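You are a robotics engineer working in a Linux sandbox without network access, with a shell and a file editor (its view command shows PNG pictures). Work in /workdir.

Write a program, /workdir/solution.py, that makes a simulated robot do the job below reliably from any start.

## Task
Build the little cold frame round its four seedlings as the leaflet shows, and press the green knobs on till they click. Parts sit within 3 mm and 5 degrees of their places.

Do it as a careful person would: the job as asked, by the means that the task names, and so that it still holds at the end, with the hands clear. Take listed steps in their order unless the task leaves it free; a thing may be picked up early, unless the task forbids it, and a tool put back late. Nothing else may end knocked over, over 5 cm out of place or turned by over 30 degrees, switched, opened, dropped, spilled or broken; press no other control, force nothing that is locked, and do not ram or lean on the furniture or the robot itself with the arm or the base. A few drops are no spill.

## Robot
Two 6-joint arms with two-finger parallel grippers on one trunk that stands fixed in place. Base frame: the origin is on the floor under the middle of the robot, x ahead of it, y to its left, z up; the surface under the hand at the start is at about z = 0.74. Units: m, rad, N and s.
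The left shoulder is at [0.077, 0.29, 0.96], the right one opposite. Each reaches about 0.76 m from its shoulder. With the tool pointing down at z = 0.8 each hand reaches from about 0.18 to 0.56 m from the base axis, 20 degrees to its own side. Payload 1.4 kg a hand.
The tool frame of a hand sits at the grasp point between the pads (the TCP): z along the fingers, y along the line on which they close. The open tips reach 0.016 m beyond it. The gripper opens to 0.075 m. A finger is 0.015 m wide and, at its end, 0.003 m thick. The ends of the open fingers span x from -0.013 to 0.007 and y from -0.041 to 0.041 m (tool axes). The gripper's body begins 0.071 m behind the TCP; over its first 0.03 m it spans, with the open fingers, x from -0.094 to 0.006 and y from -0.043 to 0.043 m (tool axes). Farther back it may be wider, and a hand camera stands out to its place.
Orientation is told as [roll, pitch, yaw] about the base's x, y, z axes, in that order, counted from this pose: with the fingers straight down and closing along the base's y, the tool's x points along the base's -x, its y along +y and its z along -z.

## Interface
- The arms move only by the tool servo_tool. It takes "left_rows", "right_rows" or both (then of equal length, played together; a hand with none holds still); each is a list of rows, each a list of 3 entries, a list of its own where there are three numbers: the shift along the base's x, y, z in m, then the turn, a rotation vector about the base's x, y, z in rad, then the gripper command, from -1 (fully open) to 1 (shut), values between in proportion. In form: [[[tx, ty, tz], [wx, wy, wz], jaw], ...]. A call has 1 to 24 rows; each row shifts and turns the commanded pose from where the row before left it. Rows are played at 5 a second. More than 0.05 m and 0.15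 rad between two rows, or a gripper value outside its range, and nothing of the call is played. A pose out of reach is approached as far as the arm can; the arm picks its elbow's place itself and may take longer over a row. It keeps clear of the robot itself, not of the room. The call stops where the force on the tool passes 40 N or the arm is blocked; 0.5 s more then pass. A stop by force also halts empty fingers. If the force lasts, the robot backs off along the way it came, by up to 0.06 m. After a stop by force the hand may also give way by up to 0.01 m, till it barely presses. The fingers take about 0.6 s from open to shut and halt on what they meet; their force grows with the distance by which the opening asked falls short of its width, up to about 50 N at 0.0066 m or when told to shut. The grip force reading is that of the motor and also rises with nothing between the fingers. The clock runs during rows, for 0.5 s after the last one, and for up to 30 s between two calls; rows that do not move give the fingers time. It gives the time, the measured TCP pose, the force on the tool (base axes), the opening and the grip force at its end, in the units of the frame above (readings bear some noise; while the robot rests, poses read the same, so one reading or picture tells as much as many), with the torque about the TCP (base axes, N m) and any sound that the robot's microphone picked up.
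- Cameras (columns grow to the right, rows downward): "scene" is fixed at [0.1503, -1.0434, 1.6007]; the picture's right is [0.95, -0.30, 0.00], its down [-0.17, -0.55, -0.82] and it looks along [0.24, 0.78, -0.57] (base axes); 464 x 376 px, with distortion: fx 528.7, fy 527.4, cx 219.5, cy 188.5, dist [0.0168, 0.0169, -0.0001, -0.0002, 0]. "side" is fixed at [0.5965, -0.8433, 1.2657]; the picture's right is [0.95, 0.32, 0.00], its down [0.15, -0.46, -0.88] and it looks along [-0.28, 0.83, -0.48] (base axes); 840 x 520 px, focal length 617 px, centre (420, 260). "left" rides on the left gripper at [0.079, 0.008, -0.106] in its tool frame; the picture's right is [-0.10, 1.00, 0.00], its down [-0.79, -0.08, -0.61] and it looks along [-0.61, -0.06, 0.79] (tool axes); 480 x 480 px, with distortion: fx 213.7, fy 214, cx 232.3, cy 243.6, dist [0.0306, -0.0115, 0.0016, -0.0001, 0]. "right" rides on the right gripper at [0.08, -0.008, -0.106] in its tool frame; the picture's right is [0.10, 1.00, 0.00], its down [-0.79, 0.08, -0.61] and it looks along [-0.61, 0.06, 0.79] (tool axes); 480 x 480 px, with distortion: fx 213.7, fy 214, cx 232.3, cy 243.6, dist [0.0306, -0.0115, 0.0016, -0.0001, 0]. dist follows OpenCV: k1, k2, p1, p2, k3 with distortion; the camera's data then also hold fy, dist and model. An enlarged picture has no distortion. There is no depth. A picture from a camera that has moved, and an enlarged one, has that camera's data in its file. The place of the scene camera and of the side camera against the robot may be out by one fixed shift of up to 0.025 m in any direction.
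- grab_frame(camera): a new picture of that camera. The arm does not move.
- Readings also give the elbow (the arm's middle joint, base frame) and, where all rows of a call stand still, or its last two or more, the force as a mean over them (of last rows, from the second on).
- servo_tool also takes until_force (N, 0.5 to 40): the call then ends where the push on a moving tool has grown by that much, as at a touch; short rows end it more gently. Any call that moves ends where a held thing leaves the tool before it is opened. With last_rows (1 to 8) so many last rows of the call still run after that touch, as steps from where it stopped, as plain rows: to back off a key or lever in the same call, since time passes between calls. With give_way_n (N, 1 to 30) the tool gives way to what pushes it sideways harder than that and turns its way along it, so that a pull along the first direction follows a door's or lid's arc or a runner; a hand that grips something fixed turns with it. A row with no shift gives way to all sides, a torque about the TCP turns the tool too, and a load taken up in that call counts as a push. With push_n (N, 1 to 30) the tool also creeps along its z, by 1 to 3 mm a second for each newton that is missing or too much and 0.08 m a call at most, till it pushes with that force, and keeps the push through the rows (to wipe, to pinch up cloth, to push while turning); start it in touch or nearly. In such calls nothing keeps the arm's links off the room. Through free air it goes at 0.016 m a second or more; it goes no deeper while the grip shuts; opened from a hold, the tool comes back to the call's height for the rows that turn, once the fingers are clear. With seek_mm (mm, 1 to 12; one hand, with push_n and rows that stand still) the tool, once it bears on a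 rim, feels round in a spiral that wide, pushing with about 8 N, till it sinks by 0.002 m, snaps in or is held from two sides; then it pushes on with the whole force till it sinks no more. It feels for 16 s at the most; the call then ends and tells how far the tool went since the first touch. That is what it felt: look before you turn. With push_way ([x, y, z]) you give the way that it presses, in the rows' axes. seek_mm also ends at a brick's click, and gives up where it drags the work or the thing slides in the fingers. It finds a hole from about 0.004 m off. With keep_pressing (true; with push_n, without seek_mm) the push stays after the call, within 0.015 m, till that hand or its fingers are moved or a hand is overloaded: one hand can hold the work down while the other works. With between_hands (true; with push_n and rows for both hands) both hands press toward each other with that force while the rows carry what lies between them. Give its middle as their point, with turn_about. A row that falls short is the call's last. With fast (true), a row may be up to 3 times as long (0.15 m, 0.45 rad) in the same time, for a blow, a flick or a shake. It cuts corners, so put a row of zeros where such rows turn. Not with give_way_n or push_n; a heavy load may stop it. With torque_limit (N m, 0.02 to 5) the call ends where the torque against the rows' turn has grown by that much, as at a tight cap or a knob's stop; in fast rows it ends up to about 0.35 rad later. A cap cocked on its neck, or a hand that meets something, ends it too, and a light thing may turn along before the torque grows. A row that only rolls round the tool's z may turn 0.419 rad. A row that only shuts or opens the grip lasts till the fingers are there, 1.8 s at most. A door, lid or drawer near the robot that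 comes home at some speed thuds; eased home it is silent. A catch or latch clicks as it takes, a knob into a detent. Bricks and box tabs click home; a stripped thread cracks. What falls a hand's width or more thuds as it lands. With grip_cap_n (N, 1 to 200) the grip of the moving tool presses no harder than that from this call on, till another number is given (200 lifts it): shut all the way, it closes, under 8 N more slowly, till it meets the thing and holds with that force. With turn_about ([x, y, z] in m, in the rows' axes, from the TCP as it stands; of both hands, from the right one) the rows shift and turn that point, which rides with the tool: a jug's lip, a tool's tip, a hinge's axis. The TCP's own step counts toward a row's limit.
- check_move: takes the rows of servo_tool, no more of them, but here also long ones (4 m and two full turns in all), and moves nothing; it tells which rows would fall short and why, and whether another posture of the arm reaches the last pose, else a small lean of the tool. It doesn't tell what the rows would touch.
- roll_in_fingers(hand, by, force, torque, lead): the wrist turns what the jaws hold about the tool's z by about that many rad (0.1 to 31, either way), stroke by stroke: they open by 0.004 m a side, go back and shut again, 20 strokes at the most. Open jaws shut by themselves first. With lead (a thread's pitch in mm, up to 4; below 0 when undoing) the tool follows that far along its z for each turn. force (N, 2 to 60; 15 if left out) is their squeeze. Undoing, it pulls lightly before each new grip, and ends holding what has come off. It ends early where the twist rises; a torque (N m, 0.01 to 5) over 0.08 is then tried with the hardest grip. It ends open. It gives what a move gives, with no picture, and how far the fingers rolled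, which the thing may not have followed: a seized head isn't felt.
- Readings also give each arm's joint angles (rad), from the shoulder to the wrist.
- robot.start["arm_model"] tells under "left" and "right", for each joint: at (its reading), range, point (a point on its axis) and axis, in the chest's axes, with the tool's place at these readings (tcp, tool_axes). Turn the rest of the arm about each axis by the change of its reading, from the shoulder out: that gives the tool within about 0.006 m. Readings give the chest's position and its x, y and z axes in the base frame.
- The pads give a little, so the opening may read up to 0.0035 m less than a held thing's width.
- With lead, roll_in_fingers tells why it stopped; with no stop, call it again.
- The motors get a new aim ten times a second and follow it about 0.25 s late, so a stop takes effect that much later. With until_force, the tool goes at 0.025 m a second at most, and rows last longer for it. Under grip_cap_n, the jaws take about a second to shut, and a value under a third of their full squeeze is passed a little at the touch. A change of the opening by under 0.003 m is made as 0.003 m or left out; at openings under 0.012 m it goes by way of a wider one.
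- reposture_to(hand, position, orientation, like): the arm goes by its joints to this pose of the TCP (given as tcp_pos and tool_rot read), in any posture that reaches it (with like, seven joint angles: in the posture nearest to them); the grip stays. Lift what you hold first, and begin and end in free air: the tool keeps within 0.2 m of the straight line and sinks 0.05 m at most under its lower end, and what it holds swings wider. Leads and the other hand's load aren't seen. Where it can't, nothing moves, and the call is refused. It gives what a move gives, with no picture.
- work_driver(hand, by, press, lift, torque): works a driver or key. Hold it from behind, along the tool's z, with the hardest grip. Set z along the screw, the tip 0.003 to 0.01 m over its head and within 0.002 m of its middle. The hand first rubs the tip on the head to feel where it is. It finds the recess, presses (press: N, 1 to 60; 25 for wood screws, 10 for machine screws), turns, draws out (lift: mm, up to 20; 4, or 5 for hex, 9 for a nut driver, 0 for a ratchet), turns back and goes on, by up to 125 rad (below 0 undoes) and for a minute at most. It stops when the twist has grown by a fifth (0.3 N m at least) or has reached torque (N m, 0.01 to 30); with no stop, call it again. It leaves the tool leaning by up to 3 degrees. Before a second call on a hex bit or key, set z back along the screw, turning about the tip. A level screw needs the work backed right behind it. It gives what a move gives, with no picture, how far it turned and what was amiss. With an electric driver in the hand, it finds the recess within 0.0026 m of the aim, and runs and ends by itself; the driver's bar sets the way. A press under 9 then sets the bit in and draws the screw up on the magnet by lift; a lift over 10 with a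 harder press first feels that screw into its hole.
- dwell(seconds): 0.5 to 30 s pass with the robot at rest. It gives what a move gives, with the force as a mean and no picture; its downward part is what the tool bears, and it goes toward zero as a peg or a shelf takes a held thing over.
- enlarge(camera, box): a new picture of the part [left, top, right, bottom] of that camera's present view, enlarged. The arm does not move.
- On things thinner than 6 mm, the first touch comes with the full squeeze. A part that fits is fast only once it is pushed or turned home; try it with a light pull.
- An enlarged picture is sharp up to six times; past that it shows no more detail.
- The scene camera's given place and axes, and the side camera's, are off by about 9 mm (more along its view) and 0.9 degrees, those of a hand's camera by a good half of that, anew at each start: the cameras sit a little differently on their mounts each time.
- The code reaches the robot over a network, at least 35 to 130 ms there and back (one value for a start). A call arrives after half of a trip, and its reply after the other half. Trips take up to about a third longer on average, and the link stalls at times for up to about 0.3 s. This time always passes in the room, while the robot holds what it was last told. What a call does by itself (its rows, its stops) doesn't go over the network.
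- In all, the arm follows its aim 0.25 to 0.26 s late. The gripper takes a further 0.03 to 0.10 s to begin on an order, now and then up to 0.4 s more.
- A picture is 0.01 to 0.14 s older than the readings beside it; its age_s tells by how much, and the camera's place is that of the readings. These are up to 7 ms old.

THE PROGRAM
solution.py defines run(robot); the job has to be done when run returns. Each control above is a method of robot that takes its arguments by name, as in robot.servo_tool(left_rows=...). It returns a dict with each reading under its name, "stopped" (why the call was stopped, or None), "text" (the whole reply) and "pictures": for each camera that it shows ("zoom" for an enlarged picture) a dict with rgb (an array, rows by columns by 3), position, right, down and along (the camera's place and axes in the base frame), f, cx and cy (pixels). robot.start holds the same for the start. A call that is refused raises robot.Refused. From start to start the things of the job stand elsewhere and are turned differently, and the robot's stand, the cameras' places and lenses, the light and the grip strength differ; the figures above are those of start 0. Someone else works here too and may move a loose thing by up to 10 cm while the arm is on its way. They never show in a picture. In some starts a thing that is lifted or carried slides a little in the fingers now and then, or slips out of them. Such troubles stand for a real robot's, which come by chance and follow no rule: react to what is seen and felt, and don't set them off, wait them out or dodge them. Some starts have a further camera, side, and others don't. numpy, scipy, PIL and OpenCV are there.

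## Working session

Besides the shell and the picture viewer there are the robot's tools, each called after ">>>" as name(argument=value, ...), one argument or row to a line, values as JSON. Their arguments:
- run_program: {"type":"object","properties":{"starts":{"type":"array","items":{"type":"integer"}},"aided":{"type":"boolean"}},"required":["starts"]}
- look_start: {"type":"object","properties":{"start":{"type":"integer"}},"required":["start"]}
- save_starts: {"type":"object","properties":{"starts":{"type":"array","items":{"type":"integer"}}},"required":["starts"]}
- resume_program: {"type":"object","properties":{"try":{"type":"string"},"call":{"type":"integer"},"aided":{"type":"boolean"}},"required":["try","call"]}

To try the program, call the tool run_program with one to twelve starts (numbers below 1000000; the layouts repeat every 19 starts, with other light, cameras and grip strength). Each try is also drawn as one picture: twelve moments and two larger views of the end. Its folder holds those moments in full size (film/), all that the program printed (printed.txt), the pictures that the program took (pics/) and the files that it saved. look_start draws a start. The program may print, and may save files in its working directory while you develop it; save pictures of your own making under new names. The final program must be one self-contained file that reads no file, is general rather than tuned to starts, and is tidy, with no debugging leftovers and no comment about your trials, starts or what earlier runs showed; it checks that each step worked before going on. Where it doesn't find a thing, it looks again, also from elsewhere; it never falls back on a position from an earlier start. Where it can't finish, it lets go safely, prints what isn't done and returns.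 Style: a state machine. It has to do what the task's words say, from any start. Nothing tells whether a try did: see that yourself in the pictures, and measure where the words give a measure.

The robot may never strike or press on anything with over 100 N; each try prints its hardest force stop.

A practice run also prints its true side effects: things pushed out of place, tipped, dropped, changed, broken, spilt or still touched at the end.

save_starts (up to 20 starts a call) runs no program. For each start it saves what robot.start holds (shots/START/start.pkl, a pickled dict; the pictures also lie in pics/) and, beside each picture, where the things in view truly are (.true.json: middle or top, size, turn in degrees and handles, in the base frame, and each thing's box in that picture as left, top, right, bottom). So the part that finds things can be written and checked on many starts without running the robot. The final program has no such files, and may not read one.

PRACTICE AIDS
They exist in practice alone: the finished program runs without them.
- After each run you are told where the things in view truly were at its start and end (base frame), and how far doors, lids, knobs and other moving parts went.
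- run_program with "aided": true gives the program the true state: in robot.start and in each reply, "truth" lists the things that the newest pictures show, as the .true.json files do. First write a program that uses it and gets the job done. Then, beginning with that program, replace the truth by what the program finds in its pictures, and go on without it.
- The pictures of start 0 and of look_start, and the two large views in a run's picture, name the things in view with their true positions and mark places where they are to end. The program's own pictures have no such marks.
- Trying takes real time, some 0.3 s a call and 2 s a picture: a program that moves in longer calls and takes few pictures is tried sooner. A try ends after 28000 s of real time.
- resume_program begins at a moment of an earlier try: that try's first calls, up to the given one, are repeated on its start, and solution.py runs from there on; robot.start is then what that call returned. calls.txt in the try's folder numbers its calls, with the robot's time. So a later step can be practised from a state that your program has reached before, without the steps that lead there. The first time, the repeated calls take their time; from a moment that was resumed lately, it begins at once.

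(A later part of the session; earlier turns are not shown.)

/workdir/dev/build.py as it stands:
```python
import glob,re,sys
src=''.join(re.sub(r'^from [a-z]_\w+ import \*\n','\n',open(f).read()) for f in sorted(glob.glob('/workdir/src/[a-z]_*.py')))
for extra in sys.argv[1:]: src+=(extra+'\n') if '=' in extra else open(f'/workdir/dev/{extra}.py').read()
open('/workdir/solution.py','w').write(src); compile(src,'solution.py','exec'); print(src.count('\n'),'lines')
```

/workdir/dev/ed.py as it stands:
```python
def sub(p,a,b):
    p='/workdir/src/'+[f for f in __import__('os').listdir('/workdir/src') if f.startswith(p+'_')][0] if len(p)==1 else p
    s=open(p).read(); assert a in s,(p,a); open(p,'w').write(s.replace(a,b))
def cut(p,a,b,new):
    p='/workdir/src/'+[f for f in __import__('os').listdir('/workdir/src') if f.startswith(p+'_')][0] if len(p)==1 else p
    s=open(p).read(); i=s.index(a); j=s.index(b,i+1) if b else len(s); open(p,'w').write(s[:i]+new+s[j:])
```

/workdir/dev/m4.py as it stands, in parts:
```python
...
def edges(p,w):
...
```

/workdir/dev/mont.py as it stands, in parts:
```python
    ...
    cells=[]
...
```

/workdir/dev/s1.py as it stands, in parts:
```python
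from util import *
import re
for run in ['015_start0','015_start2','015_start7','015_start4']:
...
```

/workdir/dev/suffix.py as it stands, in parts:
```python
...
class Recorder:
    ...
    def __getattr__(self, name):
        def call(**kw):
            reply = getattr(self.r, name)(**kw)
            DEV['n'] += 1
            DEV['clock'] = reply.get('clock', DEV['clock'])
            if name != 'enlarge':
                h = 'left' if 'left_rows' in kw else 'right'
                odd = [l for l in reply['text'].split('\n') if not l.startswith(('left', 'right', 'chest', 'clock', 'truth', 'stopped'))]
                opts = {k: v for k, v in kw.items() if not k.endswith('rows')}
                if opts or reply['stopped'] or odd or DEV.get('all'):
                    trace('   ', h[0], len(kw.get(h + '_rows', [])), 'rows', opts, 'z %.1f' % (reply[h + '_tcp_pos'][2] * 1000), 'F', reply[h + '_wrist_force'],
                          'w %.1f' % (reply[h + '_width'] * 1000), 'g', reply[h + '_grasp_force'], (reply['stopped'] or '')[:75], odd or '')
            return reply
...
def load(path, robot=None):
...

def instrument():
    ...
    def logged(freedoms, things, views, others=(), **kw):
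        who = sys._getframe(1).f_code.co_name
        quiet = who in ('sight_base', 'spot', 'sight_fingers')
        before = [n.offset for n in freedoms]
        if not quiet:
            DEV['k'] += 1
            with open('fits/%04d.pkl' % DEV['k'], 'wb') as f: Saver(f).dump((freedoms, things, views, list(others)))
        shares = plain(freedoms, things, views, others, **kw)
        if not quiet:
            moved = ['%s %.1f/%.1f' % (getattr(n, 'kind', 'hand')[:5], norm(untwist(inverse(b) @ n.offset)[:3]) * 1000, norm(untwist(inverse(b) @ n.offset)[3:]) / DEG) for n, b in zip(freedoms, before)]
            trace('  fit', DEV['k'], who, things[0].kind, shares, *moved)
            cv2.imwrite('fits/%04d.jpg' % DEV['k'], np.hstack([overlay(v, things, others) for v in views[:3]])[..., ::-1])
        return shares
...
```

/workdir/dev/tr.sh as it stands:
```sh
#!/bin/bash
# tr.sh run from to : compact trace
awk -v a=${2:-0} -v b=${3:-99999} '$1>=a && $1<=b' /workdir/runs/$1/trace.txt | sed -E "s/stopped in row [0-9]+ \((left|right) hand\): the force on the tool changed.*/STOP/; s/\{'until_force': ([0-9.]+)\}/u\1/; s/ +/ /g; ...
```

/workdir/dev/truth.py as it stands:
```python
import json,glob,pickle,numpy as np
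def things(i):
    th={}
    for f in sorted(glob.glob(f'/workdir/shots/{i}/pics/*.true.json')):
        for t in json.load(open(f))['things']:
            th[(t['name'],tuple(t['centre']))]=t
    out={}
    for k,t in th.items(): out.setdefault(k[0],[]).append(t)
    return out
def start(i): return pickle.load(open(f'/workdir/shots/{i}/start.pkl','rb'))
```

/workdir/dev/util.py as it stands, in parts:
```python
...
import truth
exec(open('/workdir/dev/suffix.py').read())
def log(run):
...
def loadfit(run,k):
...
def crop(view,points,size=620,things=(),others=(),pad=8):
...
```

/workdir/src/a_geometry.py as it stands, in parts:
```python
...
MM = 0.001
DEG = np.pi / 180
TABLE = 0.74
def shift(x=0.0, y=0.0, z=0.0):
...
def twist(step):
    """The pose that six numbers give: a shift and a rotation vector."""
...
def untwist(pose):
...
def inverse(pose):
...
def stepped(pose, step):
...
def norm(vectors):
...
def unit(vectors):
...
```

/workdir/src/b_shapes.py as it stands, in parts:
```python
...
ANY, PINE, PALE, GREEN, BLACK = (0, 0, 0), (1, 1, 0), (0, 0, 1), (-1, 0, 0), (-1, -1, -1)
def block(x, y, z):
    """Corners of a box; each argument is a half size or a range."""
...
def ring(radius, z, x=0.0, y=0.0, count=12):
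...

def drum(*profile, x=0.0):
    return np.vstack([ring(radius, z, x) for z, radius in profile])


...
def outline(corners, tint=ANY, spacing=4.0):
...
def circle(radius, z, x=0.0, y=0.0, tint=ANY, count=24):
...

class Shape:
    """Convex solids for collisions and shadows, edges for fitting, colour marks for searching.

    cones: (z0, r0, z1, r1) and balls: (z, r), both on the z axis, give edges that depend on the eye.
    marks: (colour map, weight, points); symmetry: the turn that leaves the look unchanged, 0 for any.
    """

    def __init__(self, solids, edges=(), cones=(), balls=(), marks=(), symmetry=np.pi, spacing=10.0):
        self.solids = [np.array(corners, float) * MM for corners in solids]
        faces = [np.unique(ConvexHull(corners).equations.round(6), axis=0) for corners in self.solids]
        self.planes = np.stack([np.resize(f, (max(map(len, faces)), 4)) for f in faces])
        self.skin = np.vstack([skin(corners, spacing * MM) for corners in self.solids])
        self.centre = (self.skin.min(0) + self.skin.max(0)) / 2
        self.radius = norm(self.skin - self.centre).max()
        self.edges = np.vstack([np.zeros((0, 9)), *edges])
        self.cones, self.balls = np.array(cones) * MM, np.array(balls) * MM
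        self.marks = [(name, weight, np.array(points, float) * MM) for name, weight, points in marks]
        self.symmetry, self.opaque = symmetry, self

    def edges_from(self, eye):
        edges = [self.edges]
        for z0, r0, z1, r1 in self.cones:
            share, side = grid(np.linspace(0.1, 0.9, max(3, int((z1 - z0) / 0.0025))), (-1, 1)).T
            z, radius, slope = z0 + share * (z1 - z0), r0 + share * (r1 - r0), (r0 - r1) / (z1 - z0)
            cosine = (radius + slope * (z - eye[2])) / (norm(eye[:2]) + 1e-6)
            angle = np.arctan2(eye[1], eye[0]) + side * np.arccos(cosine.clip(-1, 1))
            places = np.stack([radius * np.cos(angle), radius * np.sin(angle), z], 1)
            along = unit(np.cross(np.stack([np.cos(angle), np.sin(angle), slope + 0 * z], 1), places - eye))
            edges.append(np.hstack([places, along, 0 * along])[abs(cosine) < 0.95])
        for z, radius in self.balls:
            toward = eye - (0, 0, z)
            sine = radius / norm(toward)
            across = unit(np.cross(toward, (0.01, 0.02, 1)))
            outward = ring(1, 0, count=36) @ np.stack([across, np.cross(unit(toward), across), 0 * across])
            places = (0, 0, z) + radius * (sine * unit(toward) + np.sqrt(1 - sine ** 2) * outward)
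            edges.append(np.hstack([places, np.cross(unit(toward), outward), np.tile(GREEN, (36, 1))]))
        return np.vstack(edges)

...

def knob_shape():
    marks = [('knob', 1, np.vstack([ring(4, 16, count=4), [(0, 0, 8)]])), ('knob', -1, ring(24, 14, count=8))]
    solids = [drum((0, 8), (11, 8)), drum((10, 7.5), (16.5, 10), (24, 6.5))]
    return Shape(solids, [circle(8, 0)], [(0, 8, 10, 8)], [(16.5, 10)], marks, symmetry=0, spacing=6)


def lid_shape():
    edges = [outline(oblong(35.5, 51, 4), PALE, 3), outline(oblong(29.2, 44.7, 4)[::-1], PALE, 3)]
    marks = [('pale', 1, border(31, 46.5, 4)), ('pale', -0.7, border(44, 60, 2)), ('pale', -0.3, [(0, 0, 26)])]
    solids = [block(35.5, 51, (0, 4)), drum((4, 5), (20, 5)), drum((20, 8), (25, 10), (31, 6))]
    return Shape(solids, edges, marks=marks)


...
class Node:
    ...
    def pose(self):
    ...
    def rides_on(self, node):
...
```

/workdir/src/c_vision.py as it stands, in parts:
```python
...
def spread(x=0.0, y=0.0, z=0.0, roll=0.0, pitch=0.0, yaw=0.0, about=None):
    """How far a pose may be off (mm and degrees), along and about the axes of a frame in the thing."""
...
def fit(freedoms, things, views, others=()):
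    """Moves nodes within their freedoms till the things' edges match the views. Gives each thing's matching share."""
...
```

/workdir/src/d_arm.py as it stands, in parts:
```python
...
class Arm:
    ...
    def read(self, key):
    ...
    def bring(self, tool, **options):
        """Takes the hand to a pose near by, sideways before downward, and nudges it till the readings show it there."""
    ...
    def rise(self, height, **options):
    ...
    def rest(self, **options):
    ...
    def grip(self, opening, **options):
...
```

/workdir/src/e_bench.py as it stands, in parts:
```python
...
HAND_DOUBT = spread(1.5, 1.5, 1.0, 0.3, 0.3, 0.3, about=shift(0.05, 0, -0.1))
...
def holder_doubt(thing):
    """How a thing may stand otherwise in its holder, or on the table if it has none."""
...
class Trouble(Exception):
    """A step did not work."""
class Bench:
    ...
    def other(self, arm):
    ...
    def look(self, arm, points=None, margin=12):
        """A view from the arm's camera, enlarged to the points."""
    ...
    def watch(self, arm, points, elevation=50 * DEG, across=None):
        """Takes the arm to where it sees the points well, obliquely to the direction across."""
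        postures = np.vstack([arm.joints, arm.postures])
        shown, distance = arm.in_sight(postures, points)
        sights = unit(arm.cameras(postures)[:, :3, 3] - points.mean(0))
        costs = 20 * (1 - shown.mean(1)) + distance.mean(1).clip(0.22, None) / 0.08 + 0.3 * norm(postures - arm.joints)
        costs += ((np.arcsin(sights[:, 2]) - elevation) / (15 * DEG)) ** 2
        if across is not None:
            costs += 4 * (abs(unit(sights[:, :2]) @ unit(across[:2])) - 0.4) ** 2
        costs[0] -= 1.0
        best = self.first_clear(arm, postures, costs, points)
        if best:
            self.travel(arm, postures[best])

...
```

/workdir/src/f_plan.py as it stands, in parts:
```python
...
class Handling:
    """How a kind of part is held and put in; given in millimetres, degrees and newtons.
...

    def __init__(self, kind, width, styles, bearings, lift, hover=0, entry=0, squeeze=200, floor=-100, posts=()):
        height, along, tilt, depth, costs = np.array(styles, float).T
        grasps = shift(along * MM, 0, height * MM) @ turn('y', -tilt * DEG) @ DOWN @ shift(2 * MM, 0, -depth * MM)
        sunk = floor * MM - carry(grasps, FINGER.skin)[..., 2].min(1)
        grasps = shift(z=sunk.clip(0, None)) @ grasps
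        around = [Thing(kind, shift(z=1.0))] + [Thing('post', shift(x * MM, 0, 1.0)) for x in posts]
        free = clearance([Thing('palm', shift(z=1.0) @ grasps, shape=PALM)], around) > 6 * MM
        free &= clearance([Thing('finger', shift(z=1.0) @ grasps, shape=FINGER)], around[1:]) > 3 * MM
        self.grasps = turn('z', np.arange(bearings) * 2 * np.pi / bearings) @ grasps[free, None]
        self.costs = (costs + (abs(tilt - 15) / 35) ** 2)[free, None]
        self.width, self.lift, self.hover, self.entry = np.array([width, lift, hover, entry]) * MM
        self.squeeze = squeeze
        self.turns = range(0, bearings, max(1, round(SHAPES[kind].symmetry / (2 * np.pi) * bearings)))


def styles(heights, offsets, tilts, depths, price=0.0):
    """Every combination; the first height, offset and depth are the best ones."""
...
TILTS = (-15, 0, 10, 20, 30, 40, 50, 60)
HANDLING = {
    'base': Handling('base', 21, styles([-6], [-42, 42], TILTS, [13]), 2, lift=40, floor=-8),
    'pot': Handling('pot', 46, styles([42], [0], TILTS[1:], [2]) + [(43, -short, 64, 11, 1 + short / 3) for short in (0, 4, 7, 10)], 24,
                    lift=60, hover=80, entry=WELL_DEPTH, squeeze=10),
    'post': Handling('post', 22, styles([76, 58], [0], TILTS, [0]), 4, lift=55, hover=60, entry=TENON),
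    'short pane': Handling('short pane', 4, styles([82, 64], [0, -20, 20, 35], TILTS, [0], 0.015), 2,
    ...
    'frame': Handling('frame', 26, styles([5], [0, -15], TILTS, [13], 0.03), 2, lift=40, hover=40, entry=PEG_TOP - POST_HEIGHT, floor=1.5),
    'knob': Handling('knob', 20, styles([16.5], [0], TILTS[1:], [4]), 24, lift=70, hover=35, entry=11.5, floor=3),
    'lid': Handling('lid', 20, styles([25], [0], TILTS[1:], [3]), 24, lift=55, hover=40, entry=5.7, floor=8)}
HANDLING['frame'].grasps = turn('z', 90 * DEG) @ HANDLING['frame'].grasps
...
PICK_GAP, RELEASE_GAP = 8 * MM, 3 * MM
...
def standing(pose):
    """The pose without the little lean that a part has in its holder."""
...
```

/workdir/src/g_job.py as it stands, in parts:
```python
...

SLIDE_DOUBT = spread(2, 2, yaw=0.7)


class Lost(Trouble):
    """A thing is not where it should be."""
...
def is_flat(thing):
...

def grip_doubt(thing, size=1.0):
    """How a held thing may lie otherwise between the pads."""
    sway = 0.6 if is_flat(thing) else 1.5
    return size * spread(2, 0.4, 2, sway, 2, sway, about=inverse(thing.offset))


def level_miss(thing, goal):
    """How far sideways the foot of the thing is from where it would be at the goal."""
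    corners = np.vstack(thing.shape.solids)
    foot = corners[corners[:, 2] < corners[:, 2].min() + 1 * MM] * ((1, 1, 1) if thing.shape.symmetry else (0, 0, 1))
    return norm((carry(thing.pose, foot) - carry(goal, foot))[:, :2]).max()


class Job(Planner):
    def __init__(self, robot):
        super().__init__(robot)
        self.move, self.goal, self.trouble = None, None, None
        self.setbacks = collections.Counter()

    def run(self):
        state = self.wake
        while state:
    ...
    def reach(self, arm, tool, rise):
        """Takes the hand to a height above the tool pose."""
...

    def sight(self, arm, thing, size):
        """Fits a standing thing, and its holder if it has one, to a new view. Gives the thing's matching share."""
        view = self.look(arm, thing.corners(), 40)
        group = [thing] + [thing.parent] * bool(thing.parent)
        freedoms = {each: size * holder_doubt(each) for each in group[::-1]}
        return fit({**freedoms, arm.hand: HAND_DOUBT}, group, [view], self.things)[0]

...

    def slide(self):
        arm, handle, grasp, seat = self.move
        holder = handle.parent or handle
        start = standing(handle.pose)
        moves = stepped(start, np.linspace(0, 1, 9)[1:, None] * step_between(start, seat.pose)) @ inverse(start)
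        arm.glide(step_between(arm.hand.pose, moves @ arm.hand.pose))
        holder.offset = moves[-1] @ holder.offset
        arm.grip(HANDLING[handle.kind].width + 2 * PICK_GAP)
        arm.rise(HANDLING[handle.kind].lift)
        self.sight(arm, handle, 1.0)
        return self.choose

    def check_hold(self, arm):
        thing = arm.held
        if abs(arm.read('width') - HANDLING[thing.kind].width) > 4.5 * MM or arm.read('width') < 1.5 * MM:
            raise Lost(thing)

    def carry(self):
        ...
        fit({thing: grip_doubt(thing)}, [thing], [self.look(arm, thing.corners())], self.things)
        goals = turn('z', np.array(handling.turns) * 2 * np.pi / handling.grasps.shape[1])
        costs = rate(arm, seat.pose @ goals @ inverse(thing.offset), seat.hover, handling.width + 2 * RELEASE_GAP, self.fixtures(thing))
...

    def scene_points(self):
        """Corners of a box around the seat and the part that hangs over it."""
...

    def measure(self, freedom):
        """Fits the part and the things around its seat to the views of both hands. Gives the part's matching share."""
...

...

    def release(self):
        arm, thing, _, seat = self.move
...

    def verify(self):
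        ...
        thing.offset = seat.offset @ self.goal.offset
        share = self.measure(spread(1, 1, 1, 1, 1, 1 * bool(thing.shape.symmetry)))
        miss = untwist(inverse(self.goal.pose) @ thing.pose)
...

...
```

```bash
cd /workdir/dev; sed -i "s/^import re/import re; kind=''/; s/(\\\\w+ pane|post|frame)/(\\\\w+ pane|post|frame|pot)/" s1.py; python s1.py; bash tr.sh 015_start2 352 435 | grep -v "rows u10"
```

```text
start0 short pane +1 n 9 y [ 0.2 -0.1  0.  -0.1 -0.1 -0. ] roll [-0.3 -0.1 -0.1 -0.1 -0.1 -0.1] yaw [-0.2 -0.   0.1 -0.  -0.   0.1]
start0 short pane +1 n 5 y [0.  0.2 0.1 0.1] roll [ 0.1 -0.1 -0.2 -0.2] yaw [0.1 0.2 0.1 0.2]
start0 long pane +1 n 7 y [0.  0.  0.  0.1 0.2 0.3] roll [ 0.  -0.1 -0.1 -0.1 -0.1 -0.2] yaw [0.1 0.1 0.  0.1 0.2 0.3]
start0 long pane +1 n 6 y [-0.3  0.2  0.2  0.2  0.2] roll [ 0.2 -0.1 -0.1 -0.1 -0.2] yaw [-0.1  0.2  0.2  0.2  0.2]
start2 short pane +1 n 7 y [-0.1 -0.3 -0.2 -0.2 -0.2 -0.2] roll [0.1 0.2 0.1 0.2 0.2 0.2] yaw [-0.2  0.  -0.   0.  -0.1  0. ]
start2 short pane +1 n 17 y [-0.1 -0.  -0.1 -0.1 -0.1 -0.1] roll [-0.1  0.2  0.2  0.2  0.2  0.2] yaw [-0.2 -0.1 -0.1 -0.1 -0.1 -0.1]
start2 long pane +1 n 9 y [-0.2 -0.1 -0.1 -0.1 -0.1 -0.1] roll [-0.   0.   0.1  0.1  0.1  0.1] yaw [-0.  -0.1 -0.  -0.1 -0.1 -0.1]
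start2 long pane +1 n 5 y [-0.1 -0.1 -0.1 -0.1] roll [-0.1  0.1  0.2  0.1] yaw [-0.1 -0.2 -0.1 -0.1]
start7 short pane +1 n 4 y [0.1 0.1 0.2] roll [-0.  -0.  -0.1] yaw [-0.1  0.1  0.2]
start7 short pane +1 n 6 y [0.2 0.7 0.5 0.4 0.3] roll [ 0.1 -0.1 -0.2 -0.2 -0.2] yaw [-0.   0.6  0.3  0.3  0.3]
start7 long pane +1 n 7 y [-0.3 -0.2 -0.  -0.  -0.2  0. ] roll [0.1 0.2 0.1 0.1 0.1 0.3] yaw [ 0.  -0.   0.1  0.1 -0.   0.2]
start4 short pane +1 n 9 y [-0.   0.1  0.1  0.1  0.1 -0.1] roll [ 0.1  0.2  0.  -0.  -0.1 -0.1] yaw [-0.  -0.1 -0.1 -0.1 -0.1  0. ]
352 fit 98 measure short pane [0.66 0.87 0.69 0.32 0.84 0.77] hand 0.8/0.3 hand 0.3/0.0 base 0.2/0.0 short 0.6/0.2
352 off [-0.61 0.16 -0.1 ] [-0.11 0.12 0.01] miss 0.6
352 STATE choose
352 STATE grasp left short pane [458.11 313.93 745.05] tilt 20
354 fit 99 sight short pane [0.64 0.84] pane 1.0/0.2 short 0.5/0.4 hand 1.1/0.1
355 l 3 rows u12 z 832.2 F [0.9, 0.0, 1.3] w 20.0 g 0.2 
356 l 1 rows u12 z 830.0 F [-2.4, -0.2, 0.7] w 20.0 g 0.0 
357 fit 100 sight short pane [0.63 0.8 ] pane 0.7/0.1 short 0.1/0.2 hand 0.6/0.2
358 l 1 rows u12 z 829.9 F [-0.8, 0.7, 0.3] w 20.0 g 0.1 
359 l 1 rows u12 z 828.7 F [0.4, -0.2, -0.3] w 20.0 g 0.0 
360 fit 101 sight short pane [0.65 0.84] pane 0.3/0.0 short 0.1/0.0 hand 0.8/0.2
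361 l 1 rows {'grip_cap_n': 200} z 828.3 F [-0.5, 0.4, -0.1] w 3.0 g 57.0 
362 STATE carry
363 fit 102 carry short pane [0.55] short 1.6/0.3
365 STATE insert
367 fit 103 measure short pane [0.54 0.94 0.78 0.82 0. 0.81] hand 1.2/0.4 hand 0.7/0.3 base 1.7/0.0 short 1.3/0.4
367 off [ -3.13 -2.21 125.11] [-0.23 0.32 -0.17] miss 3.9
373 fit 104 measure short pane [0.59 0.95 0.79 0.8 0. 0.82] hand 1.5/0.3 hand 0.9/0.3 base 0.2/0.1 short 0.1/0.0
373 off [ 0.96 -1.11 125.81] [-0.12 -0.09 -0.34] miss 1.8
376 fit 105 measure short pane [0.57 0.93 0.8 0.79 0. 0.81] hand 0.6/0.2 hand 0.1/0.1 base 0.3/0.0 short 0.1/0.1
376 off [ 0.02 0.16 124.55] [-0.01 0.1 -0.29] miss 0.5
381 fit 106 measure short pane [0.59 0.93 0.76 0.77 0. 0.78] hand 0.7/0.1 hand 0.3/0.1 base 0.4/0.1 short 0.2/0.1
381 off [ 0.68 0.73 94.8 ] [ 0.01 -0.2 0.33] miss 1.3
387 fit 107 measure short pane [0.58 0.93 0.77 0.77 0. 0.79] hand 1.0/0.1 hand 0.1/0.0 base 0.2/0.0 short 0.1/0.1
387 off [-1.61 0.54 94.64] [ 0.04 0.41 -0.12] miss 1.7
393 fit 108 measure short pane [0.6 0.93 0.77 0.76 0. 0.78] hand 0.9/0.2 hand 0.3/0.0 base 0.3/0.0 short 0.2/0.1
393 off [-0.35 1.03 93.9 ] [0.15 0.16 0.2 ] miss 1.3
394 l 4 rows u8 z 936.6 F [-0.7, 0.0, -0.2] w 3.0 g 56.8 STOP
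396 fit 109 measure short pane [0.59 0.93 0.75 0.75 0. 0.8 ] hand 0.8/0.1 hand 0.2/0.0 base 0.2/0.0 short 0.3/0.2
396 off [-0.99 1.9 92.31] [0.24 0.17 0.1 ] miss 2.2
397 l 1 rows {'push_n': 6, 'seek_mm': 3, 'push_way': [0, 0, -1]} z 858.0 F [0.6, 1.0, 2.1] w 3.0 g 57.1 ['the left tool went since the first touch: [-
398 l 1 rows u8 z 853.1 F [1.6, -0.3, 2.4] w 3.0 g 57.2 STOP
400 fit 110 measure short pane [0.57 0.79 0.76 0.26 0. 0.32] hand 1.8/0.4 hand 2.9/1.3 base 2.9/0.1 short 2.5/1.6
400 off [-1.33 -0.14 9.4 ] [ 0.62 0.47 -0.84] miss 1.7
403 fit 111 measure short pane [0.51 0.8 0.74 0.65 0. 0.73] hand 2.0/0.8 hand 2.0/1.1 base 1.3/0.2 short 2.8/1.4
403 off [-4.16 -1.26 94.64] [ 0.21 0.9 -0.27] miss 4.4
408 fit 112 measure short pane [0.58 0.96 0.76 0.76 0. 0.8 ] hand 1.2/0.2 hand 0.8/0.6 base 3.1/0.4 short 0.7/0.3
408 off [-0.58 -1.67 95.37] [-0.49 -0.99 0.15] miss 1.9
414 fit 113 measure short pane [0.57 0.96 0.77 0.77 0. 0.76] hand 1.2/0.1 hand 0.3/0.0 base 0.5/0.0 short 0.1/0.2
414 off [ 0.17 0.6 95.15] [ 0.25 0.05 -0.12] miss 0.7
415 l 4 rows u8 z 936.4 F [-1.5, 0.6, 0.6] w 3.0 g 56.8 STOP
417 fit 114 measure short pane [0.57 0.96 0.74 0.76 0. 0.76] hand 0.6/0.1 hand 0.2/0.0 base 0.2/0.0 short 0.2/0.1
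417 off [-1.29 2.48 92.03] [ 0.38 0.25 -0.27] miss 3.0
418 l 1 rows {'push_n': 6, 'seek_mm': 3, 'push_way': [0, 0, -1]} z 932.8 F [-0.3, -1.0, 6.9] w 3.0 g 56.6 ['the left tool went since the first touch: 
419 l 4 rows u8 z 932.7 F [0.3, -0.5, 1.5] w 3.0 g 56.8 STOP
421 fit 115 measure short pane [0.59 0.91 0.78 0.73 0. 0.4 ] hand 0.7/0.0 hand 0.6/0.2 base 0.9/0.0 short 1.5/0.7
421 off [10.93 1.64 88.34] [ 0.73 -5.5 0.01] miss 11.3
424 fit 116 measure short pane [0.6 0.93 0.72 0.76 0. 0.35] hand 0.5/0.0 hand 0.4/0.1 base 0.4/0.1 short 0.3/0.1
424 off [10. 2.02 95.73] [ 0.79 -5.38 -0.1 ] miss 10.5
427 fit 117 measure short pane [0.57 0.96 0.75 0.75 0. 0.76] hand 1.0/0.1 hand 0.6/0.2 base 0.5/0.1 short 0.6/0.3
427 off [-0.44 -0.62 96.21] [-0.45 0.01 0.24] miss 1.0
428 l 4 rows u8 z 844.5 F [0.2, 0.5, 1.7] w 3.0 g 57.1 STOP
430 fit 118 measure short pane [0.55 0.69 0.73 0.65 0. 0.62] hand 1.2/0.3 hand 1.5/0.5 base 1.6/0.1 short 0.9/0.6
430 off [ 0.37 0.38 -0.68] [-0.06 -0.09 0.06] miss 0.6
430 STATE release
432 STATE verify
434 fit 119 measure short pane [0.6 0.79 0.77 0.64 0. 0.61] hand 0.7/0.2 hand 0.2/0.1 base 0.1/0.1 short 0.4/0.3
434 off [ 0.14 0.03 -0.36] [0.01 0.11 0.32] miss 0.4
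434 STATE choose
434 STATE grasp left long pane [496.14 327.51 745.51] tilt 20
```

```bash
cd /workdir/dev; cat > s2.py <<'E'
import numpy as np,glob
np.set_printoptions(precision=2,suppress=True,linewidth=200)
for f in sorted(glob.glob('/workdir/runs/015*/glides.txt')):
    G=np.loadtxt(f); a=G[:,3:9]; b=G[:,9:15]; e=b-a; sz=np.linalg.norm(a[:,:3],axis=1); ok=G[:,2]==0
    print(f[-22:-11])
    for lo,hi in [(0,1),(1,2),(2,4),(4,10),(10,40),(40,200)]:
        for nm,sel in (('dn',a[:,2]<0),('up',a[:,2]>0)):
            m=ok&(sz>=lo)&(sz<hi)&sel
            if m.sum()>3: print('  ',lo,hi,nm,m.sum(),'mean',e[m].mean(0),'sd',e[m].std(0), 'gain',(a[m,:3]*b[m,:3]).sum(0)/(a[m,:3]**2+1e-9).sum(0))
G=np.loadtxt('/workdir/runs/015_start2/glides.txt')
print(G[(G[:,0]>376)&(G[:,0]<420)][:,[0,2,3,4,5,6,7,8,9,10,11,12,13,14]].round(1))
E
python s2.py
```

```text
/015_start0
   0 1 dn 17 mean [-0.1   0.05 -0.81 -0.34  0.88  0.  ] sd [0.58 0.74 1.27 2.84 2.35 2.42] gain [1.16 0.77 3.25]
   0 1 up 33 mean [ 0.29  0.03 -0.05 -0.18 -0.79 -0.09] sd [0.69 0.65 1.11 2.77 2.71 2.66] gain [1.22 1.63 1.3 ]
   1 2 dn 26 mean [-0.15 -0.01 -0.92 -0.06  1.53  0.54] sd [0.75 0.61 1.24 3.15 2.7  2.34] gain [1.15 0.95 1.51]
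   1 2 up 23 mean [-0.01 -0.03 -0.08 -0.72 -0.39 -0.24] sd [0.76 0.57 1.14 2.81 3.1  2.66] gain [1.07 1.28 1.09]
   2 4 dn 7 mean [-0.53 -0.02 -0.4  -1.41  2.59  0.08] sd [0.68 0.83 1.06 3.49 3.45 2.54] gain [1.24 0.71 1.3 ]
   2 4 up 11 mean [ 0.55  0.24  0.47 -0.12 -3.95 -0.87] sd [0.75 0.81 1.91 2.69 4.49 2.93] gain [1.03 0.78 1.23]
   10 40 dn 19 mean [-0.07  0.21  1.68  1.15 -1.31  1.2 ] sd [1.6  0.98 1.61 2.65 5.56 3.76] gain [0.83 0.9  0.95]
   10 40 up 5 mean [-0.32  0.74 -2.23  0.02  2.08  0.49] sd [1.15 1.13 1.13 0.19 3.05 2.62] gain [0.   0.   0.94]
   40 200 dn 21 mean [-0.54 -0.26  1.06 -0.37  0.86 -0.98] sd [1.38 1.29 1.64 4.19 4.67 3.32] gain [1.65 1.29 0.98]
   40 200 up 23 mean [ 0.22 -0.08 -3.19  0.38  1.55 -0.5 ] sd [1.34 0.8  1.71 2.22 4.74 1.78] gain [0.   0.   0.95]
/015_start2
   0 1 dn 27 mean [-0.04  0.11 -0.23  0.42  0.59 -0.1 ] sd [0.91 0.86 0.76 2.48 3.13 2.78] gain [0.99 1.48 2.01]
   0 1 up 35 mean [ 0.15 -0.01 -0.11  0.77 -0.05  0.31] sd [0.91 0.56 1.15 2.26 2.89 2.98] gain [1.43 1.62 0.63]
   1 2 dn 24 mean [-0.23  0.02 -0.42  0.25 -0.16 -0.41] sd [0.64 0.89 0.94 2.74 2.36 3.14] gain [1.17 1.17 1.69]
   1 2 up 25 mean [ 0.5   0.13  0.02 -0.43 -0.97 -0.51] sd [0.74 0.67 1.07 3.52 3.28 2.64] gain [1.12 1.09 1.19]
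   2 4 dn 16 mean [ 0.01  0.14 -0.39  0.73 -0.42  1.05] sd [1.18 0.91 1.21 3.41 4.98 2.75] gain [1.16 0.83 1.26]
   2 4 up 12 mean [0.23 0.48 0.11 0.2  0.42 0.07] sd [1.   0.69 0.64 2.55 4.08 2.03] gain [1.06 0.98 0.97]
   10 40 dn 13 mean [-0.97  0.06  1.03  0.72 -0.61 -1.54] sd [1.19 1.15 1.6  3.42 4.05 3.35] gain [1.19 1.41 0.98]
   10 40 up 4 mean [ 0.79  0.02 -1.06 -0.27  2.27  0.94] sd [0.83 0.6  0.9  0.18 2.27 1.  ] gain [0.   0.   0.97]
   40 200 dn 19 mean [-0.75 -0.34  1.36 -0.8   2.01 -0.17] sd [1.28 1.48 1.7  2.86 4.96 4.11] gain [1.42 1.02 0.98]
   40 200 up 23 mean [ 0.04 -0.38 -2.29 -1.08  1.65 -0.9 ] sd [1.2  1.29 1.03 1.69 3.36 2.04] gain [0.   0.   0.96]
/015_start4
   0 1 dn 10 mean [-0.22  0.06 -0.72 -0.1   0.32 -0.53] sd [0.51 0.5  1.12 2.42 3.94 1.62] gain [0.63 0.97 2.27]
   0 1 up 16 mean [-0.17  0.02 -0.67 -0.67  1.04  0.51] sd [0.76 0.5  1.5  1.57 2.65 2.21] gain [ 1.34  1.44 -0.83]
   1 2 dn 17 mean [-0.11  0.16 -0.38  0.87  1.7   0.47] sd [0.95 0.62 1.53 3.   3.25 2.15] gain [0.98 1.23 1.29]
   1 2 up 14 mean [ 0.49  0.11 -0.13  0.07 -2.22  0.78] sd [0.78 0.67 0.98 2.58 2.83 1.14] gain [1.45 1.16 0.99]
   2 4 dn 6 mean [-0.7  -0.17 -0.18 -1.27  2.34  1.32] sd [0.92 0.78 1.73 5.06 5.43 1.69] gain [1.69 0.1  0.94]
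   2 4 up 9 mean [ 0.96 -0.03  0.24 -0.14 -4.7   0.87] sd [0.74 0.43 1.02 3.88 5.08 4.18] gain [1.35 0.79 1.17]
   10 40 dn 8 mean [-0.22  0.17  2.03  1.73 -0.91 -5.45] sd [0.88 0.58 1.64 3.09 4.54 7.43] gain [0.91 1.   0.92]
   40 200 dn 17 mean [-0.81 -0.41  0.75 -0.71  3.44 -0.33] sd [1.16 0.74 1.12 4.21 2.74 2.5 ] gain [1.25 1.12 0.99]
   40 200 up 19 mean [ 0.29  0.08 -3.36 -0.47  0.68 -0.62] sd [2.41 0.72 2.09 2.75 9.29 2.48] gain [0.78 1.93 0.94]
/015_start7
   0 1 dn 31 mean [ 0.09  0.07 -0.32  0.57  0.45 -0.41] sd [0.73 0.76 0.85 3.14 3.01 2.32] gain [1.63 1.32 1.88]
   0 1 up 28 mean [ 0.13 -0.16 -0.32 -0.37 -0.59 -0.17] sd [0.53 0.46 0.65 2.4  2.28 2.15] gain [1.23 1.28 0.45]
   1 2 dn 23 mean [-0.23 -0.09 -0.43 -0.12  1.31 -0.16] sd [0.82 0.64 0.89 2.63 3.15 2.29] gain [0.94 1.01 1.64]
   1 2 up 13 mean [ 0.25  0.08  0.52 -0.73 -1.91 -0.22] sd [0.68 0.77 1.12 2.18 2.31 1.41] gain [1.26 1.11 1.68]
   2 4 dn 4 mean [-0.23 -1.18 -1.28 -4.8   0.63  1.04] sd [0.48 0.74 0.92 5.16 2.01 5.39] gain [1.26 1.53 1.72]
   2 4 up 10 mean [ 0.36  0.26 -0.32  0.52  0.05  1.42] sd [0.92 0.7  1.16 2.32 3.21 3.54] gain [1.28 0.75 1.03]
   4 10 dn 4 mean [-0.71 -0.56  0.13 -2.42  1.7  -4.02] sd [0.55 0.59 0.82 2.21 2.48 5.39] gain [1.13 1.2  1.  ]
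   10 40 dn 15 mean [-0.15  0.19  1.51  0.7   0.32  0.59] sd [1.06 0.79 1.74 3.95 5.79 2.5 ] gain [1.01 0.91 0.96]
   10 40 up 5 mean [-0.62  0.01 -1.13 -2.17  1.49  1.47] sd [0.53 0.32 1.46 4.38 2.77 2.38] gain [0.91 1.02 0.95]
   40 200 dn 18 mean [-0.42  0.64  1.66 -0.7  -0.48  1.22] sd [1.03 0.83 1.23 3.7  5.12 3.5 ] gain [1.08 1.34 0.97]
   40 200 up 22 mean [-0.08  0.3  -2.75  2.29  3.7  -0.66] sd [1.11 1.57 1.8  4.73 5.21 2.13] gain [0.   0.   0.96]
[[377.    0.   -0.2  -0.2 -29.6   0.2  -1.7   5.   -1.4  -0.7 -29.9  -5.4  -5.5   3.8]
 [378.    0.    0.9   0.3   0.2   3.9   2.7   0.9   0.3   0.6  -0.5   6.9   0.3   4.8]
 [379.    0.    0.7  -0.1   0.4  -0.9   2.5  -2.5   1.4   0.2   0.5  -1.2  -1.1   0.8]
 [382.    0.   -0.4  -0.7   0.2  -0.1   3.4  -5.8   0.5  -1.4   1.7   2.3   5.2  -5.4]
 [383.    0.   -0.6   0.5  -0.6  -1.7  -1.2  -0.3   0.1   1.2  -0.5   2.7   0.6   2.6]
 [384.    0.   -0.7  -0.3  -0.4  -3.6  -1.6  -2.1  -2.3  -0.1  -1.2  -5.2   5.7  -6.4]
 [385.    0.    0.9  -0.2   0.1   0.   -5.6   2.3   0.1   0.2  -0.5   0.9  -1.1   2.5]
 [388.    0.    1.   -0.5   0.3  -0.7  -7.1   2.1   2.3  -0.6   0.6  -6.6 -10.7   0.1]
 [389.    0.   -0.9   0.1  -0.1   4.1   2.5   1.4   0.5  -1.5   1.    2.7  -3.5  -1.6]
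 [390.    0.   -1.2   1.2  -0.5   2.2   4.9   2.6  -0.2   1.3  -0.5   2.6   4.9   4.9]
 [391.    0.   -1.1   0.2  -0.3   0.4   1.5  -0.8  -2.2   0.2  -1.3   2.5   4.1  -2. ]
 [394.    1.    0.    0.  -96.9   0.    0.    0.   -0.5   0.8  -1.9   1.9  -1.1  -0.4]
 [398.    1.    0.    0.  -16.    0.    0.    0.   -0.2  -0.5  -4.9  -1.2  -6.6  -2.1]
 [401.    0.    0.    0.   87.6   0.    0.    0.   -1.2   0.6  86.1   1.4   9.7   0.6]
 [404.    0.    2.9   1.6   0.3  -3.7 -15.7   4.7   1.6   1.2   1.2  -1.8  -4.4   8.4]
 [405.    0.    0.9   0.2  -0.4  -1.3  -8.   -2.6   0.5   0.5   0.4  -3.4  -4.9   2. ]
 [406.    0.    0.6  -0.1  -0.5   1.2  -4.5  -3.9   1.   -0.5  -1.1  -5.   -9.8  -4.7]
 [409.    0.    2.    1.   -0.3   8.5  17.2  -2.5   2.3   0.5  -0.1   7.9   6.6  -4.3]
 [410.    0.   -0.2   0.4  -0.1   0.4   7.5   1.3   0.4   0.6   0.8   3.8   2.2   1.6]
 [411.    0.   -0.5  -0.   -0.4  -2.2   5.9   0.2  -1.2  -1.   -1.1  -0.9  10.4  -3. ]
 [412.    0.    0.4   0.7   0.   -1.6  -1.3   2.3   0.9   1.4   0.   -0.   -0.    5. ]
 [415.    1.    0.    0.  -98.2   0.    0.    0.   -1.7   0.9  -2.9   0.    1.9  -3.4]
 [419.    1.    0.    0.  -91.2   0.    0.    0.    2.7   0.1  -0.3   3.8 -19.    7.5]]
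```

```bash
cd /workdir/dev; cat > e1.py <<'E'
from ed import *
cut('b','class Shape:','        self.solids = [','''class Shape:
    """Convex solids for collisions and shadows, edges for fitting, colour marks for searching.

    cones: (z0, r0, z1, r1) and heads: (profile, tint), both round the z axis, give edges that depend on the eye.
    marks: (colour map, weight, points); symmetry: the turn that leaves the look unchanged, 0 for any.
    """

    def __init__(self, solids, edges=(), cones=(), heads=(), marks=(), symmetry=np.pi, spacing=10.0):
''')
sub('b',"self.cones, self.balls = np.array(cones) * MM, np.array(balls) * MM",
"""self.cones = np.array(cones) * MM
        self.heads = [(drum(*profile, count=36), tint) for profile, tint in heads]""")
cut('b','        for z, radius in self.balls:','        return np.vstack(edges)','''        for points, tint in self.heads:
            rays = points * MM - eye
            forward = unit(rays.mean(0))
            across = unit(np.cross(forward, (0.01, 0.02, 1)))
            rim = points[ConvexHull(rays @ np.c_[np.cross(forward, across), across] / (rays @ forward)[:, None]).vertices]
            edges.append(outline(rim, tint, 1.8))
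''')
sub('b','''def drum(*profile, x=0.0):
    return np.vstack([ring(radius, z, x) for z, radius in profile])''','''def drum(*profile, x=0.0, count=12):
    return np.vstack([ring(radius, z, x, count=count) for z, radius in profile])''')
cut('b','def knob_shape','def lid_shape','''def knob_shape():
    head = [(9, 9), (12, 10.4), (16, 11), (20.3, 10), (24, 6.4), (25, 0.5)]
    marks = [('knob', 1, np.vstack([ring(4, 16, count=4), [(0, 0, 8)]])), ('knob', -1, ring(24, 14, count=8))]
    return Shape([drum((0, 9), (9, 9)), drum(*head)], [circle(9, 0, count=36)], [(0, 9, 9, 9)], [(head, GREEN)], marks, symmetry=0, spacing=6)


''')
sub('f',"Handling('knob', 20, styles([16.5], [0], TILTS[1:], [4])","Handling('knob', 22, styles([16], [0], TILTS[1:], [4])")
E
python e1.py; cat > k3.py <<'E'
from util import *
ims=[]
for run,k in [('015_start0',140),('015_start0',141),('015_start0',143),('015_start2',149),('015_start2',150),('015_start2',151)]:
    fr,th,vs,ot=loadfit(run,k)
    t=th[0]; v=vs[0]
    if k==150 or k==151: t.offset=shift(.442,.177,TABLE)
    b=[n.offset for n in fr]
    s=fit(fr,th,vs,ot)
    print(run,k,s,t.pose[:3,3]*1000,[(untwist(inverse(a)@n.offset)*[1e3,1e3,1e3,57,57,57]).round(1) for a,n in zip(b,fr)])
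    ims.append(crop(v,carry(t.pose,block(16,16,(0,26))*MM),400,[t],ot,pad=6))
cv2.imwrite('/workdir/view/a.png',np.vstack([np.hstack(ims[:3]),np.hstack(ims[3:])])[...,::-1])
E
python k3.py
```

```text
015_start0 140 [0.84] [270.05 158.57 739.86] [array([-1.8, -1.7, -0.1,  0.1, -0. ,  0. ]), array([-0.3,  0.2, -0.9,  0. , -0.3,  0. ])]
015_start0 141 [0.6] [270.16 160.9  740.57] [array([-0.9, -2. , -0.1,  0. , -0. , -0. ]), array([ 1.6,  0.3, -1.9,  0.2, -0.1,  0. ])]
015_start0 143 [0.6] [269.67 160.51 806.66] [array([-0.1, -3.5, -4.6,  1. ,  0.1,  1. ])]
015_start2 149 [0.69] [441.27 175.61 739.79] [array([-0.7, -0.5, -0.2, -0. ,  0. ,  0. ]), array([-1.2,  0.2, -0.7, -0. , -0. , -0. ])]
015_start2 150 [0.64] [441.72 175.46 739.99] [array([-0.3, -1.5, -0. ,  0. , -0. , -0. ]), array([ 0.1,  0.2, -0.9,  0.1, -0.3, -0.1])]
015_start2 151 [0.63] [441.93 176.46 739.99] [array([-0.1, -0.5, -0. ,  0. ,  0. , -0. ]), array([-0.3,  0.2, -0.5, -0.1, -0.1,  0.1])]
```

```bash
cd /workdir/dev; cat > e2.py <<'E'
from ed import *
cut('g','def grip_doubt','def level_miss','''def grip_doubt(thing, size=1.0):
    """How a held thing may lie otherwise between the pads."""
    sway = 0.2 if is_flat(thing) else size
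    return spread(2 * size, 0.25, 2 * size, sway, 2 * size, sway, about=inverse(thing.offset))


def straighten(thing):
    """A flat thing lies flat between the pads: takes the rest out of its offset in the hand."""
    if is_flat(thing):
        tool = inverse(thing.offset)
        axis = np.eye(3)[abs(tool[:3, 1]).argmax()]
        axis *= axis @ tool[:3, 1] / abs(axis @ tool[:3, 1])
        if thing.kind != 'base':
            tool[:3, 3] -= axis * (axis @ tool[:3, 3])
        thing.offset = inverse(stepped(tool, [0, 0, 0, *np.cross(tool[:3, 1], axis)]))


''')
sub('g',"""        if thing.kind != 'base':
            tool[:3, 3] -= axis * (axis @ tool[:3, 3])
        thing.offset = inverse(stepped(tool, [0, 0, 0, *np.cross(tool[:3, 1], axis)]))""",
"""        thing.offset = inverse(stepped(tool, [*-axis * (axis @ tool[:3, 3]), *np.cross(tool[:3, 1], axis)]))""")
cut('g','def level_miss','class Job','''def foot_misses(thing, goal):
    """For the corners of the thing's foot: the way from where they would be at the goal to where they are."""
    corners = np.vstack(thing.shape.solids)
    foot = corners[corners[:, 2] < corners[:, 2].min() + 1 * MM] * ((1, 1, 1) if thing.shape.symmetry else (0, 0, 1))
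    return carry(thing.pose, foot) - carry(goal, foot)


def level_miss(thing, goal):
    return norm(foot_misses(thing, goal)[:, :2]).max()


''')
cut('g','    def sight(self','    def slide(self)','''    def observe(self, arms, thing, freedom, holder, points):
        """Fits the thing, and the holder with what is fixed to it, to new views of the points. Gives the two matching shares."""
        views = [self.look(arm, points, 25) for arm in arms]
        marks = [other for other in self.things if holder and other.rides_on(holder) and other is not thing and other.kind in MARKS]
        freedoms = {holder: SLIDE_DOUBT} if holder else {}
        freedoms.update({arm.hand: HAND_DOUBT for arm in arms if marks or thing is not arm.held})
        before = thing.offset
        shares = fit({**freedoms, thing: freedom}, [thing] + marks, views, self.things)
        if shares[0] < FOUND:
            thing.offset = before
        return shares[0], shares[1:].max(initial=0)

    def sight(self, arms, thing, size=1.0):
        """Measures a thing that stands on the table or in its holder. Tells whether it is there."""
        return self.observe(arms, thing, size * holder_doubt(thing), thing.parent, thing.corners())[0] >= FOUND

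    def grasp(self):
        arm, thing, grasp, seat = self.move
        handling = HANDLING[thing.kind]
        arm.opening = handling.width + 2 * PICK_GAP
        self.reach(arm, standing(thing.pose) @ grasp, handling.lift)
        eyes = [arm]
        if not self.sight(eyes, thing):
            eyes = [arm, self.other(arm)]
            self.watch(eyes[1], thing.corners(), 40 * DEG)
            if not self.sight(eyes, thing):
                raise Lost(thing)
        for _ in range(3):
            arm.bring(standing(thing.pose) @ grasp, until_force=12)
            self.sight(eyes, thing, 0.4)
            if norm((standing(thing.pose) @ grasp - arm.hand.pose)[:3, 3] * (1, 1, 0.7)) < 1.8 * MM:
                break
        off = untwist(inverse(arm.hand.pose) @ thing.pose @ grasp)
        arm.grip(0.0, grip_cap_n=handling.squeeze)
        self.check_hold(arm, thing)
        if seat.hover is None:
            return self.slide
        thing.parent, thing.offset = arm.hand, twist(off * (1, 0, 1, 1, 1, 1)) @ inverse(grasp)
        arm.held = thing
        arm.rise(handling.lift)
        return self.carry

''')
sub('g',"self.sight(arm, handle, 1.0)","self.sight([arm], handle)")
cut('g','    def check_hold','        goals = turn','''    def check_hold(self, arm, thing):
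        if abs(arm.read('width') + 1.5 * MM - HANDLING[thing.kind].width) > 3.5 * MM or arm.read('width') < 1.5 * MM:
            raise Lost(thing)

    def carry(self):
        arm, thing, _, seat = self.move
        handling = HANDLING[thing.kind]
        self.check_hold(arm, thing)
        straighten(thing)
        self.observe([arm], thing, grip_doubt(thing), None, thing.corners())
''')
cut('g','    def measure(self','    def release(self)','''    def measure(self, size=1.0):
        """Measures the part against its seat, with the cameras of both hands. Gives its matching share."""
        arm, thing, _, seat = self.move
        if arm.held:
            self.check_hold(arm, thing)
            straighten(thing)
        freedom = grip_doubt(thing, size) if arm.held else spread(1, 1, 1, 1, 1, 1 * bool(thing.shape.symmetry))
        points = np.vstack([self.scene_points(), thing.corners()])
        share, holder_share = self.observe(self.arms if seat.parent else [arm], thing, freedom, seat.parent, points)
        if seat.parent and holder_share < FOUND:
            raise Lost(seat.parent)
        return share

    def align(self, height, tolerance):
        """Brings the held part to a height above its seat."""
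        arm, thing, _, seat = self.move
        for attempt in range(7):
            goal = shift(z=height) @ self.goal.pose
            if abs((thing.pose - goal)[2, 3]) < 2 * MM and level_miss(thing, goal) < tolerance * (1 + 0.1 * attempt):
                return
            arm.bring(goal @ inverse(thing.offset), until_force=10)
            self.measure(0.5)

    def height(self):
        """How far the part's foot is above its seat, at the highest."""
        return foot_misses(self.move.thing, self.goal.pose)[:, 2].max()

    def lower(self):
        """Lets the part down till it rests. Tells whether it has entered its seat."""
        arm, thing, _, seat = self.move
        for _ in range(2):
            if self.height() < 1 * MM or arm.rise(-self.height() - 3 * MM, until_force=8):
                break
        self.measure(0.7)
        return self.height() < HANDLING[thing.kind].home and level_miss(thing, self.goal.pose) < 4 * MM

    def insert(self):
        arm, thing, _, seat = self.move
        self.measure()
        if 'pane' in thing.kind:
            self.align(seat.hover, 1.5 * MM)
        for attempt in range(8):
            self.align(seat.entry + 3 * MM, 1.0 * MM if seat.parent and thing.kind != 'pot' else 1.4 * MM)
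            entered = self.lower()
            if not entered and attempt % 3 == 2:
                arm.rest(push_n=6, seek_mm=3, push_way=[0, 0, -1])
                entered = self.lower()
            if entered:
                return self.press if seat in self.seats['knob'] else self.release
            arm.rise(seat.entry + 5 * MM - self.height())
            self.measure()
        raise Trouble(f'the {thing.kind} does not go in')

    def press(self):
        """Pushes the knob down till it clicks."""
        arm = self.move.arm
        for force in (15, 30):
            arm.rest(push_n=force, push_way=[0, 0, -1])
            self.measure()
        return self.release

''')
sub('g',"share = self.measure(spread(1, 1, 1, 1, 1, 1 * bool(thing.shape.symmetry)))","share = self.measure()")
sub('g',"SLIDE_DOUBT = spread(2, 2, yaw=0.7)","""SLIDE_DOUBT = spread(2, 2, yaw=0.7)
MARKS = ('base', 'post', 'frame', 'post rack', 'pane rack')
FOUND = 0.3""")
sub('f',"lift, hover=0, entry=0, squeeze=200","lift, hover=0, entry=0, home=3.5, squeeze=200")
sub('f',"self.width, self.lift, self.hover, self.entry = np.array([width, lift, hover, entry]) * MM","self.width, self.lift, self.hover, self.entry, self.home = np.array([width, lift, hover, entry, home]) * MM")
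sub('f',"hover=35, entry=11.5, floor=3","hover=35, entry=11.5, home=7, floor=3")
sub('f',"hover=40, entry=5.7, floor=8","hover=40, entry=5.7, home=2.5, floor=8")
sub('e',"costs += 4 * (abs","costs += 10 * (abs")
sub('/workdir/dev/suffix.py',"if not l.startswith(('left', 'right', 'chest', 'clock', 'truth', 'stopped'))]","if not l.startswith(('left', 'right', 'chest', 'clock', 'truth', 'stopped'))] + [(k, reply[k]) for k in reply if not k.startswith(('left', 'right', 'chest', 'clock', 'truth', 'stopped', 'text', 'pictures'))]")
sub('/workdir/dev/suffix.py',"who = sys._getframe(1).f_code.co_name\n","who = sys._getframe(1).f_code.co_name\n        if who == 'observe': who = sys._getframe(2).f_code.co_name\n")
E
python e2.py; ls ../runs/015_start0/snaps | sort -n | tail -5; sed -n '505,512p' ../runs/015_start0/calls.txt | cut -c1-150; python - <<'E'
from util import *
for n in (506,508):
    name,k,job=load(f'/workdir/runs/015_start0/snaps/{n}.pkl'); print(name,k)
E
```

```text
504.pkl
506.pkl
508.pkl
520.pkl
521.pkl
505 583.1 s servo_tool
506 584.1 s servo_tool
507 584.2 s enlarge
508 584.3 s enlarge
509 592.9 s servo_tool
510 593.0 s enlarge
511 596.6 s servo_tool
512 597.4 s servo_tool
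verify 506
grasp 508
```

```bash
cd /workdir/dev; python build.py suffix "RESUME='/workdir/runs/015_start0/snaps/508.pkl'"
```

```text
1797 lines
```

>>> resume_program(
  try="015_start0",
  call=508,
)

```text
start 0: the program ran to its end; ended at 828 s after 253 calls; force stops 0; side effects: none; picture: runs/016_start0/film.png
truly, at the start (base frame, m): frame base middle [0.434, 0.069, 0.751], turned -81.0 degrees; potted seedling middle [0.565, -0.408, 0.776], turned 4.0 degrees; potted seedling middle [0.555, -0.266, 0.776], turned 143.0 degrees; potted seedling middle [0.723, -0.251, 0.776], turned -22.0 degrees; potted seedling middle [0.365, -0.383, 0.776], turned 34.0 degrees; corner post middle [0.425, -0.125, 0.814], turned -166.0 degrees; corner post middle [0.438, -0.179, 0.814], turned 104.0 degrees; corner post middle [0.452, -0.234, 0.814], turned -166.0 degrees; corner post middle [0.466, -0.288, 0.814], turned 104.0 degrees; short pane middle [0.516, 0.361, 0.791], turned -91.0 degrees; short pane middle [0.556, 0.36, 0.791], turned -91.0 degrees; long pane middle [0.596, 0.36, 0.791], turned -91.0 degrees; long pane middle [0.636, 0.359, 0.791], turned -91.0 degrees; top frame middle [0.354, 0.36, 0.748], turned -88.0 degrees; frame lid middle [0.301, -0.135, 0.755], turned -85.0 degrees; frame lid middle [0.317, -0.232, 0.755], turned -85.0 degrees
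truly, at the end (base frame, m): frame base middle [0.434, 0.069, 0.751], turned -81.0 degrees; potted seedling middle [0.459, 0.115, 0.788], turned 42.0 degrees; potted seedling middle [0.398, 0.106, 0.788], turned -88.0 degrees; potted seedling middle [0.413, 0.023, 0.788], turned 16.0 degrees; potted seedling middle [0.473, 0.033, 0.788], turned 42.0 degrees; corner post middle [0.483, 0.174, 0.814], turned -170.0 degrees; corner post middle [0.386, -0.035, 0.814], turned 10.0 degrees; corner post middle [0.355, 0.152, 0.814], turned -80.0 degrees; corner post middle [0.514, -0.014, 0.814], turned 100.0 degrees; short pane middle [0.45, -0.024, 0.807], turned -171.0 degrees; short pane middle [0.419, 0.163, 0.807], turned -170.0 degrees; long pane middle [0.371, 0.059, 0.807], turned 100.0 degrees; long pane middle [0.498, 0.08, 0.807], turned 99.0 degrees; top frame middle [0.434, 0.069, 0.862], turned -81.0 degrees; frame lid middle [0.427, 0.114, 0.88], turned -81.0 degrees; frame lid middle [0.441, 0.024, 0.88], turned -81.0 degrees
done {'pot': 4, 'post': 4, 'short pane': 2, 'long pane': 2, 'frame': 1, 'knob': 4, 'lid': 2} real 334 cpu 26
```

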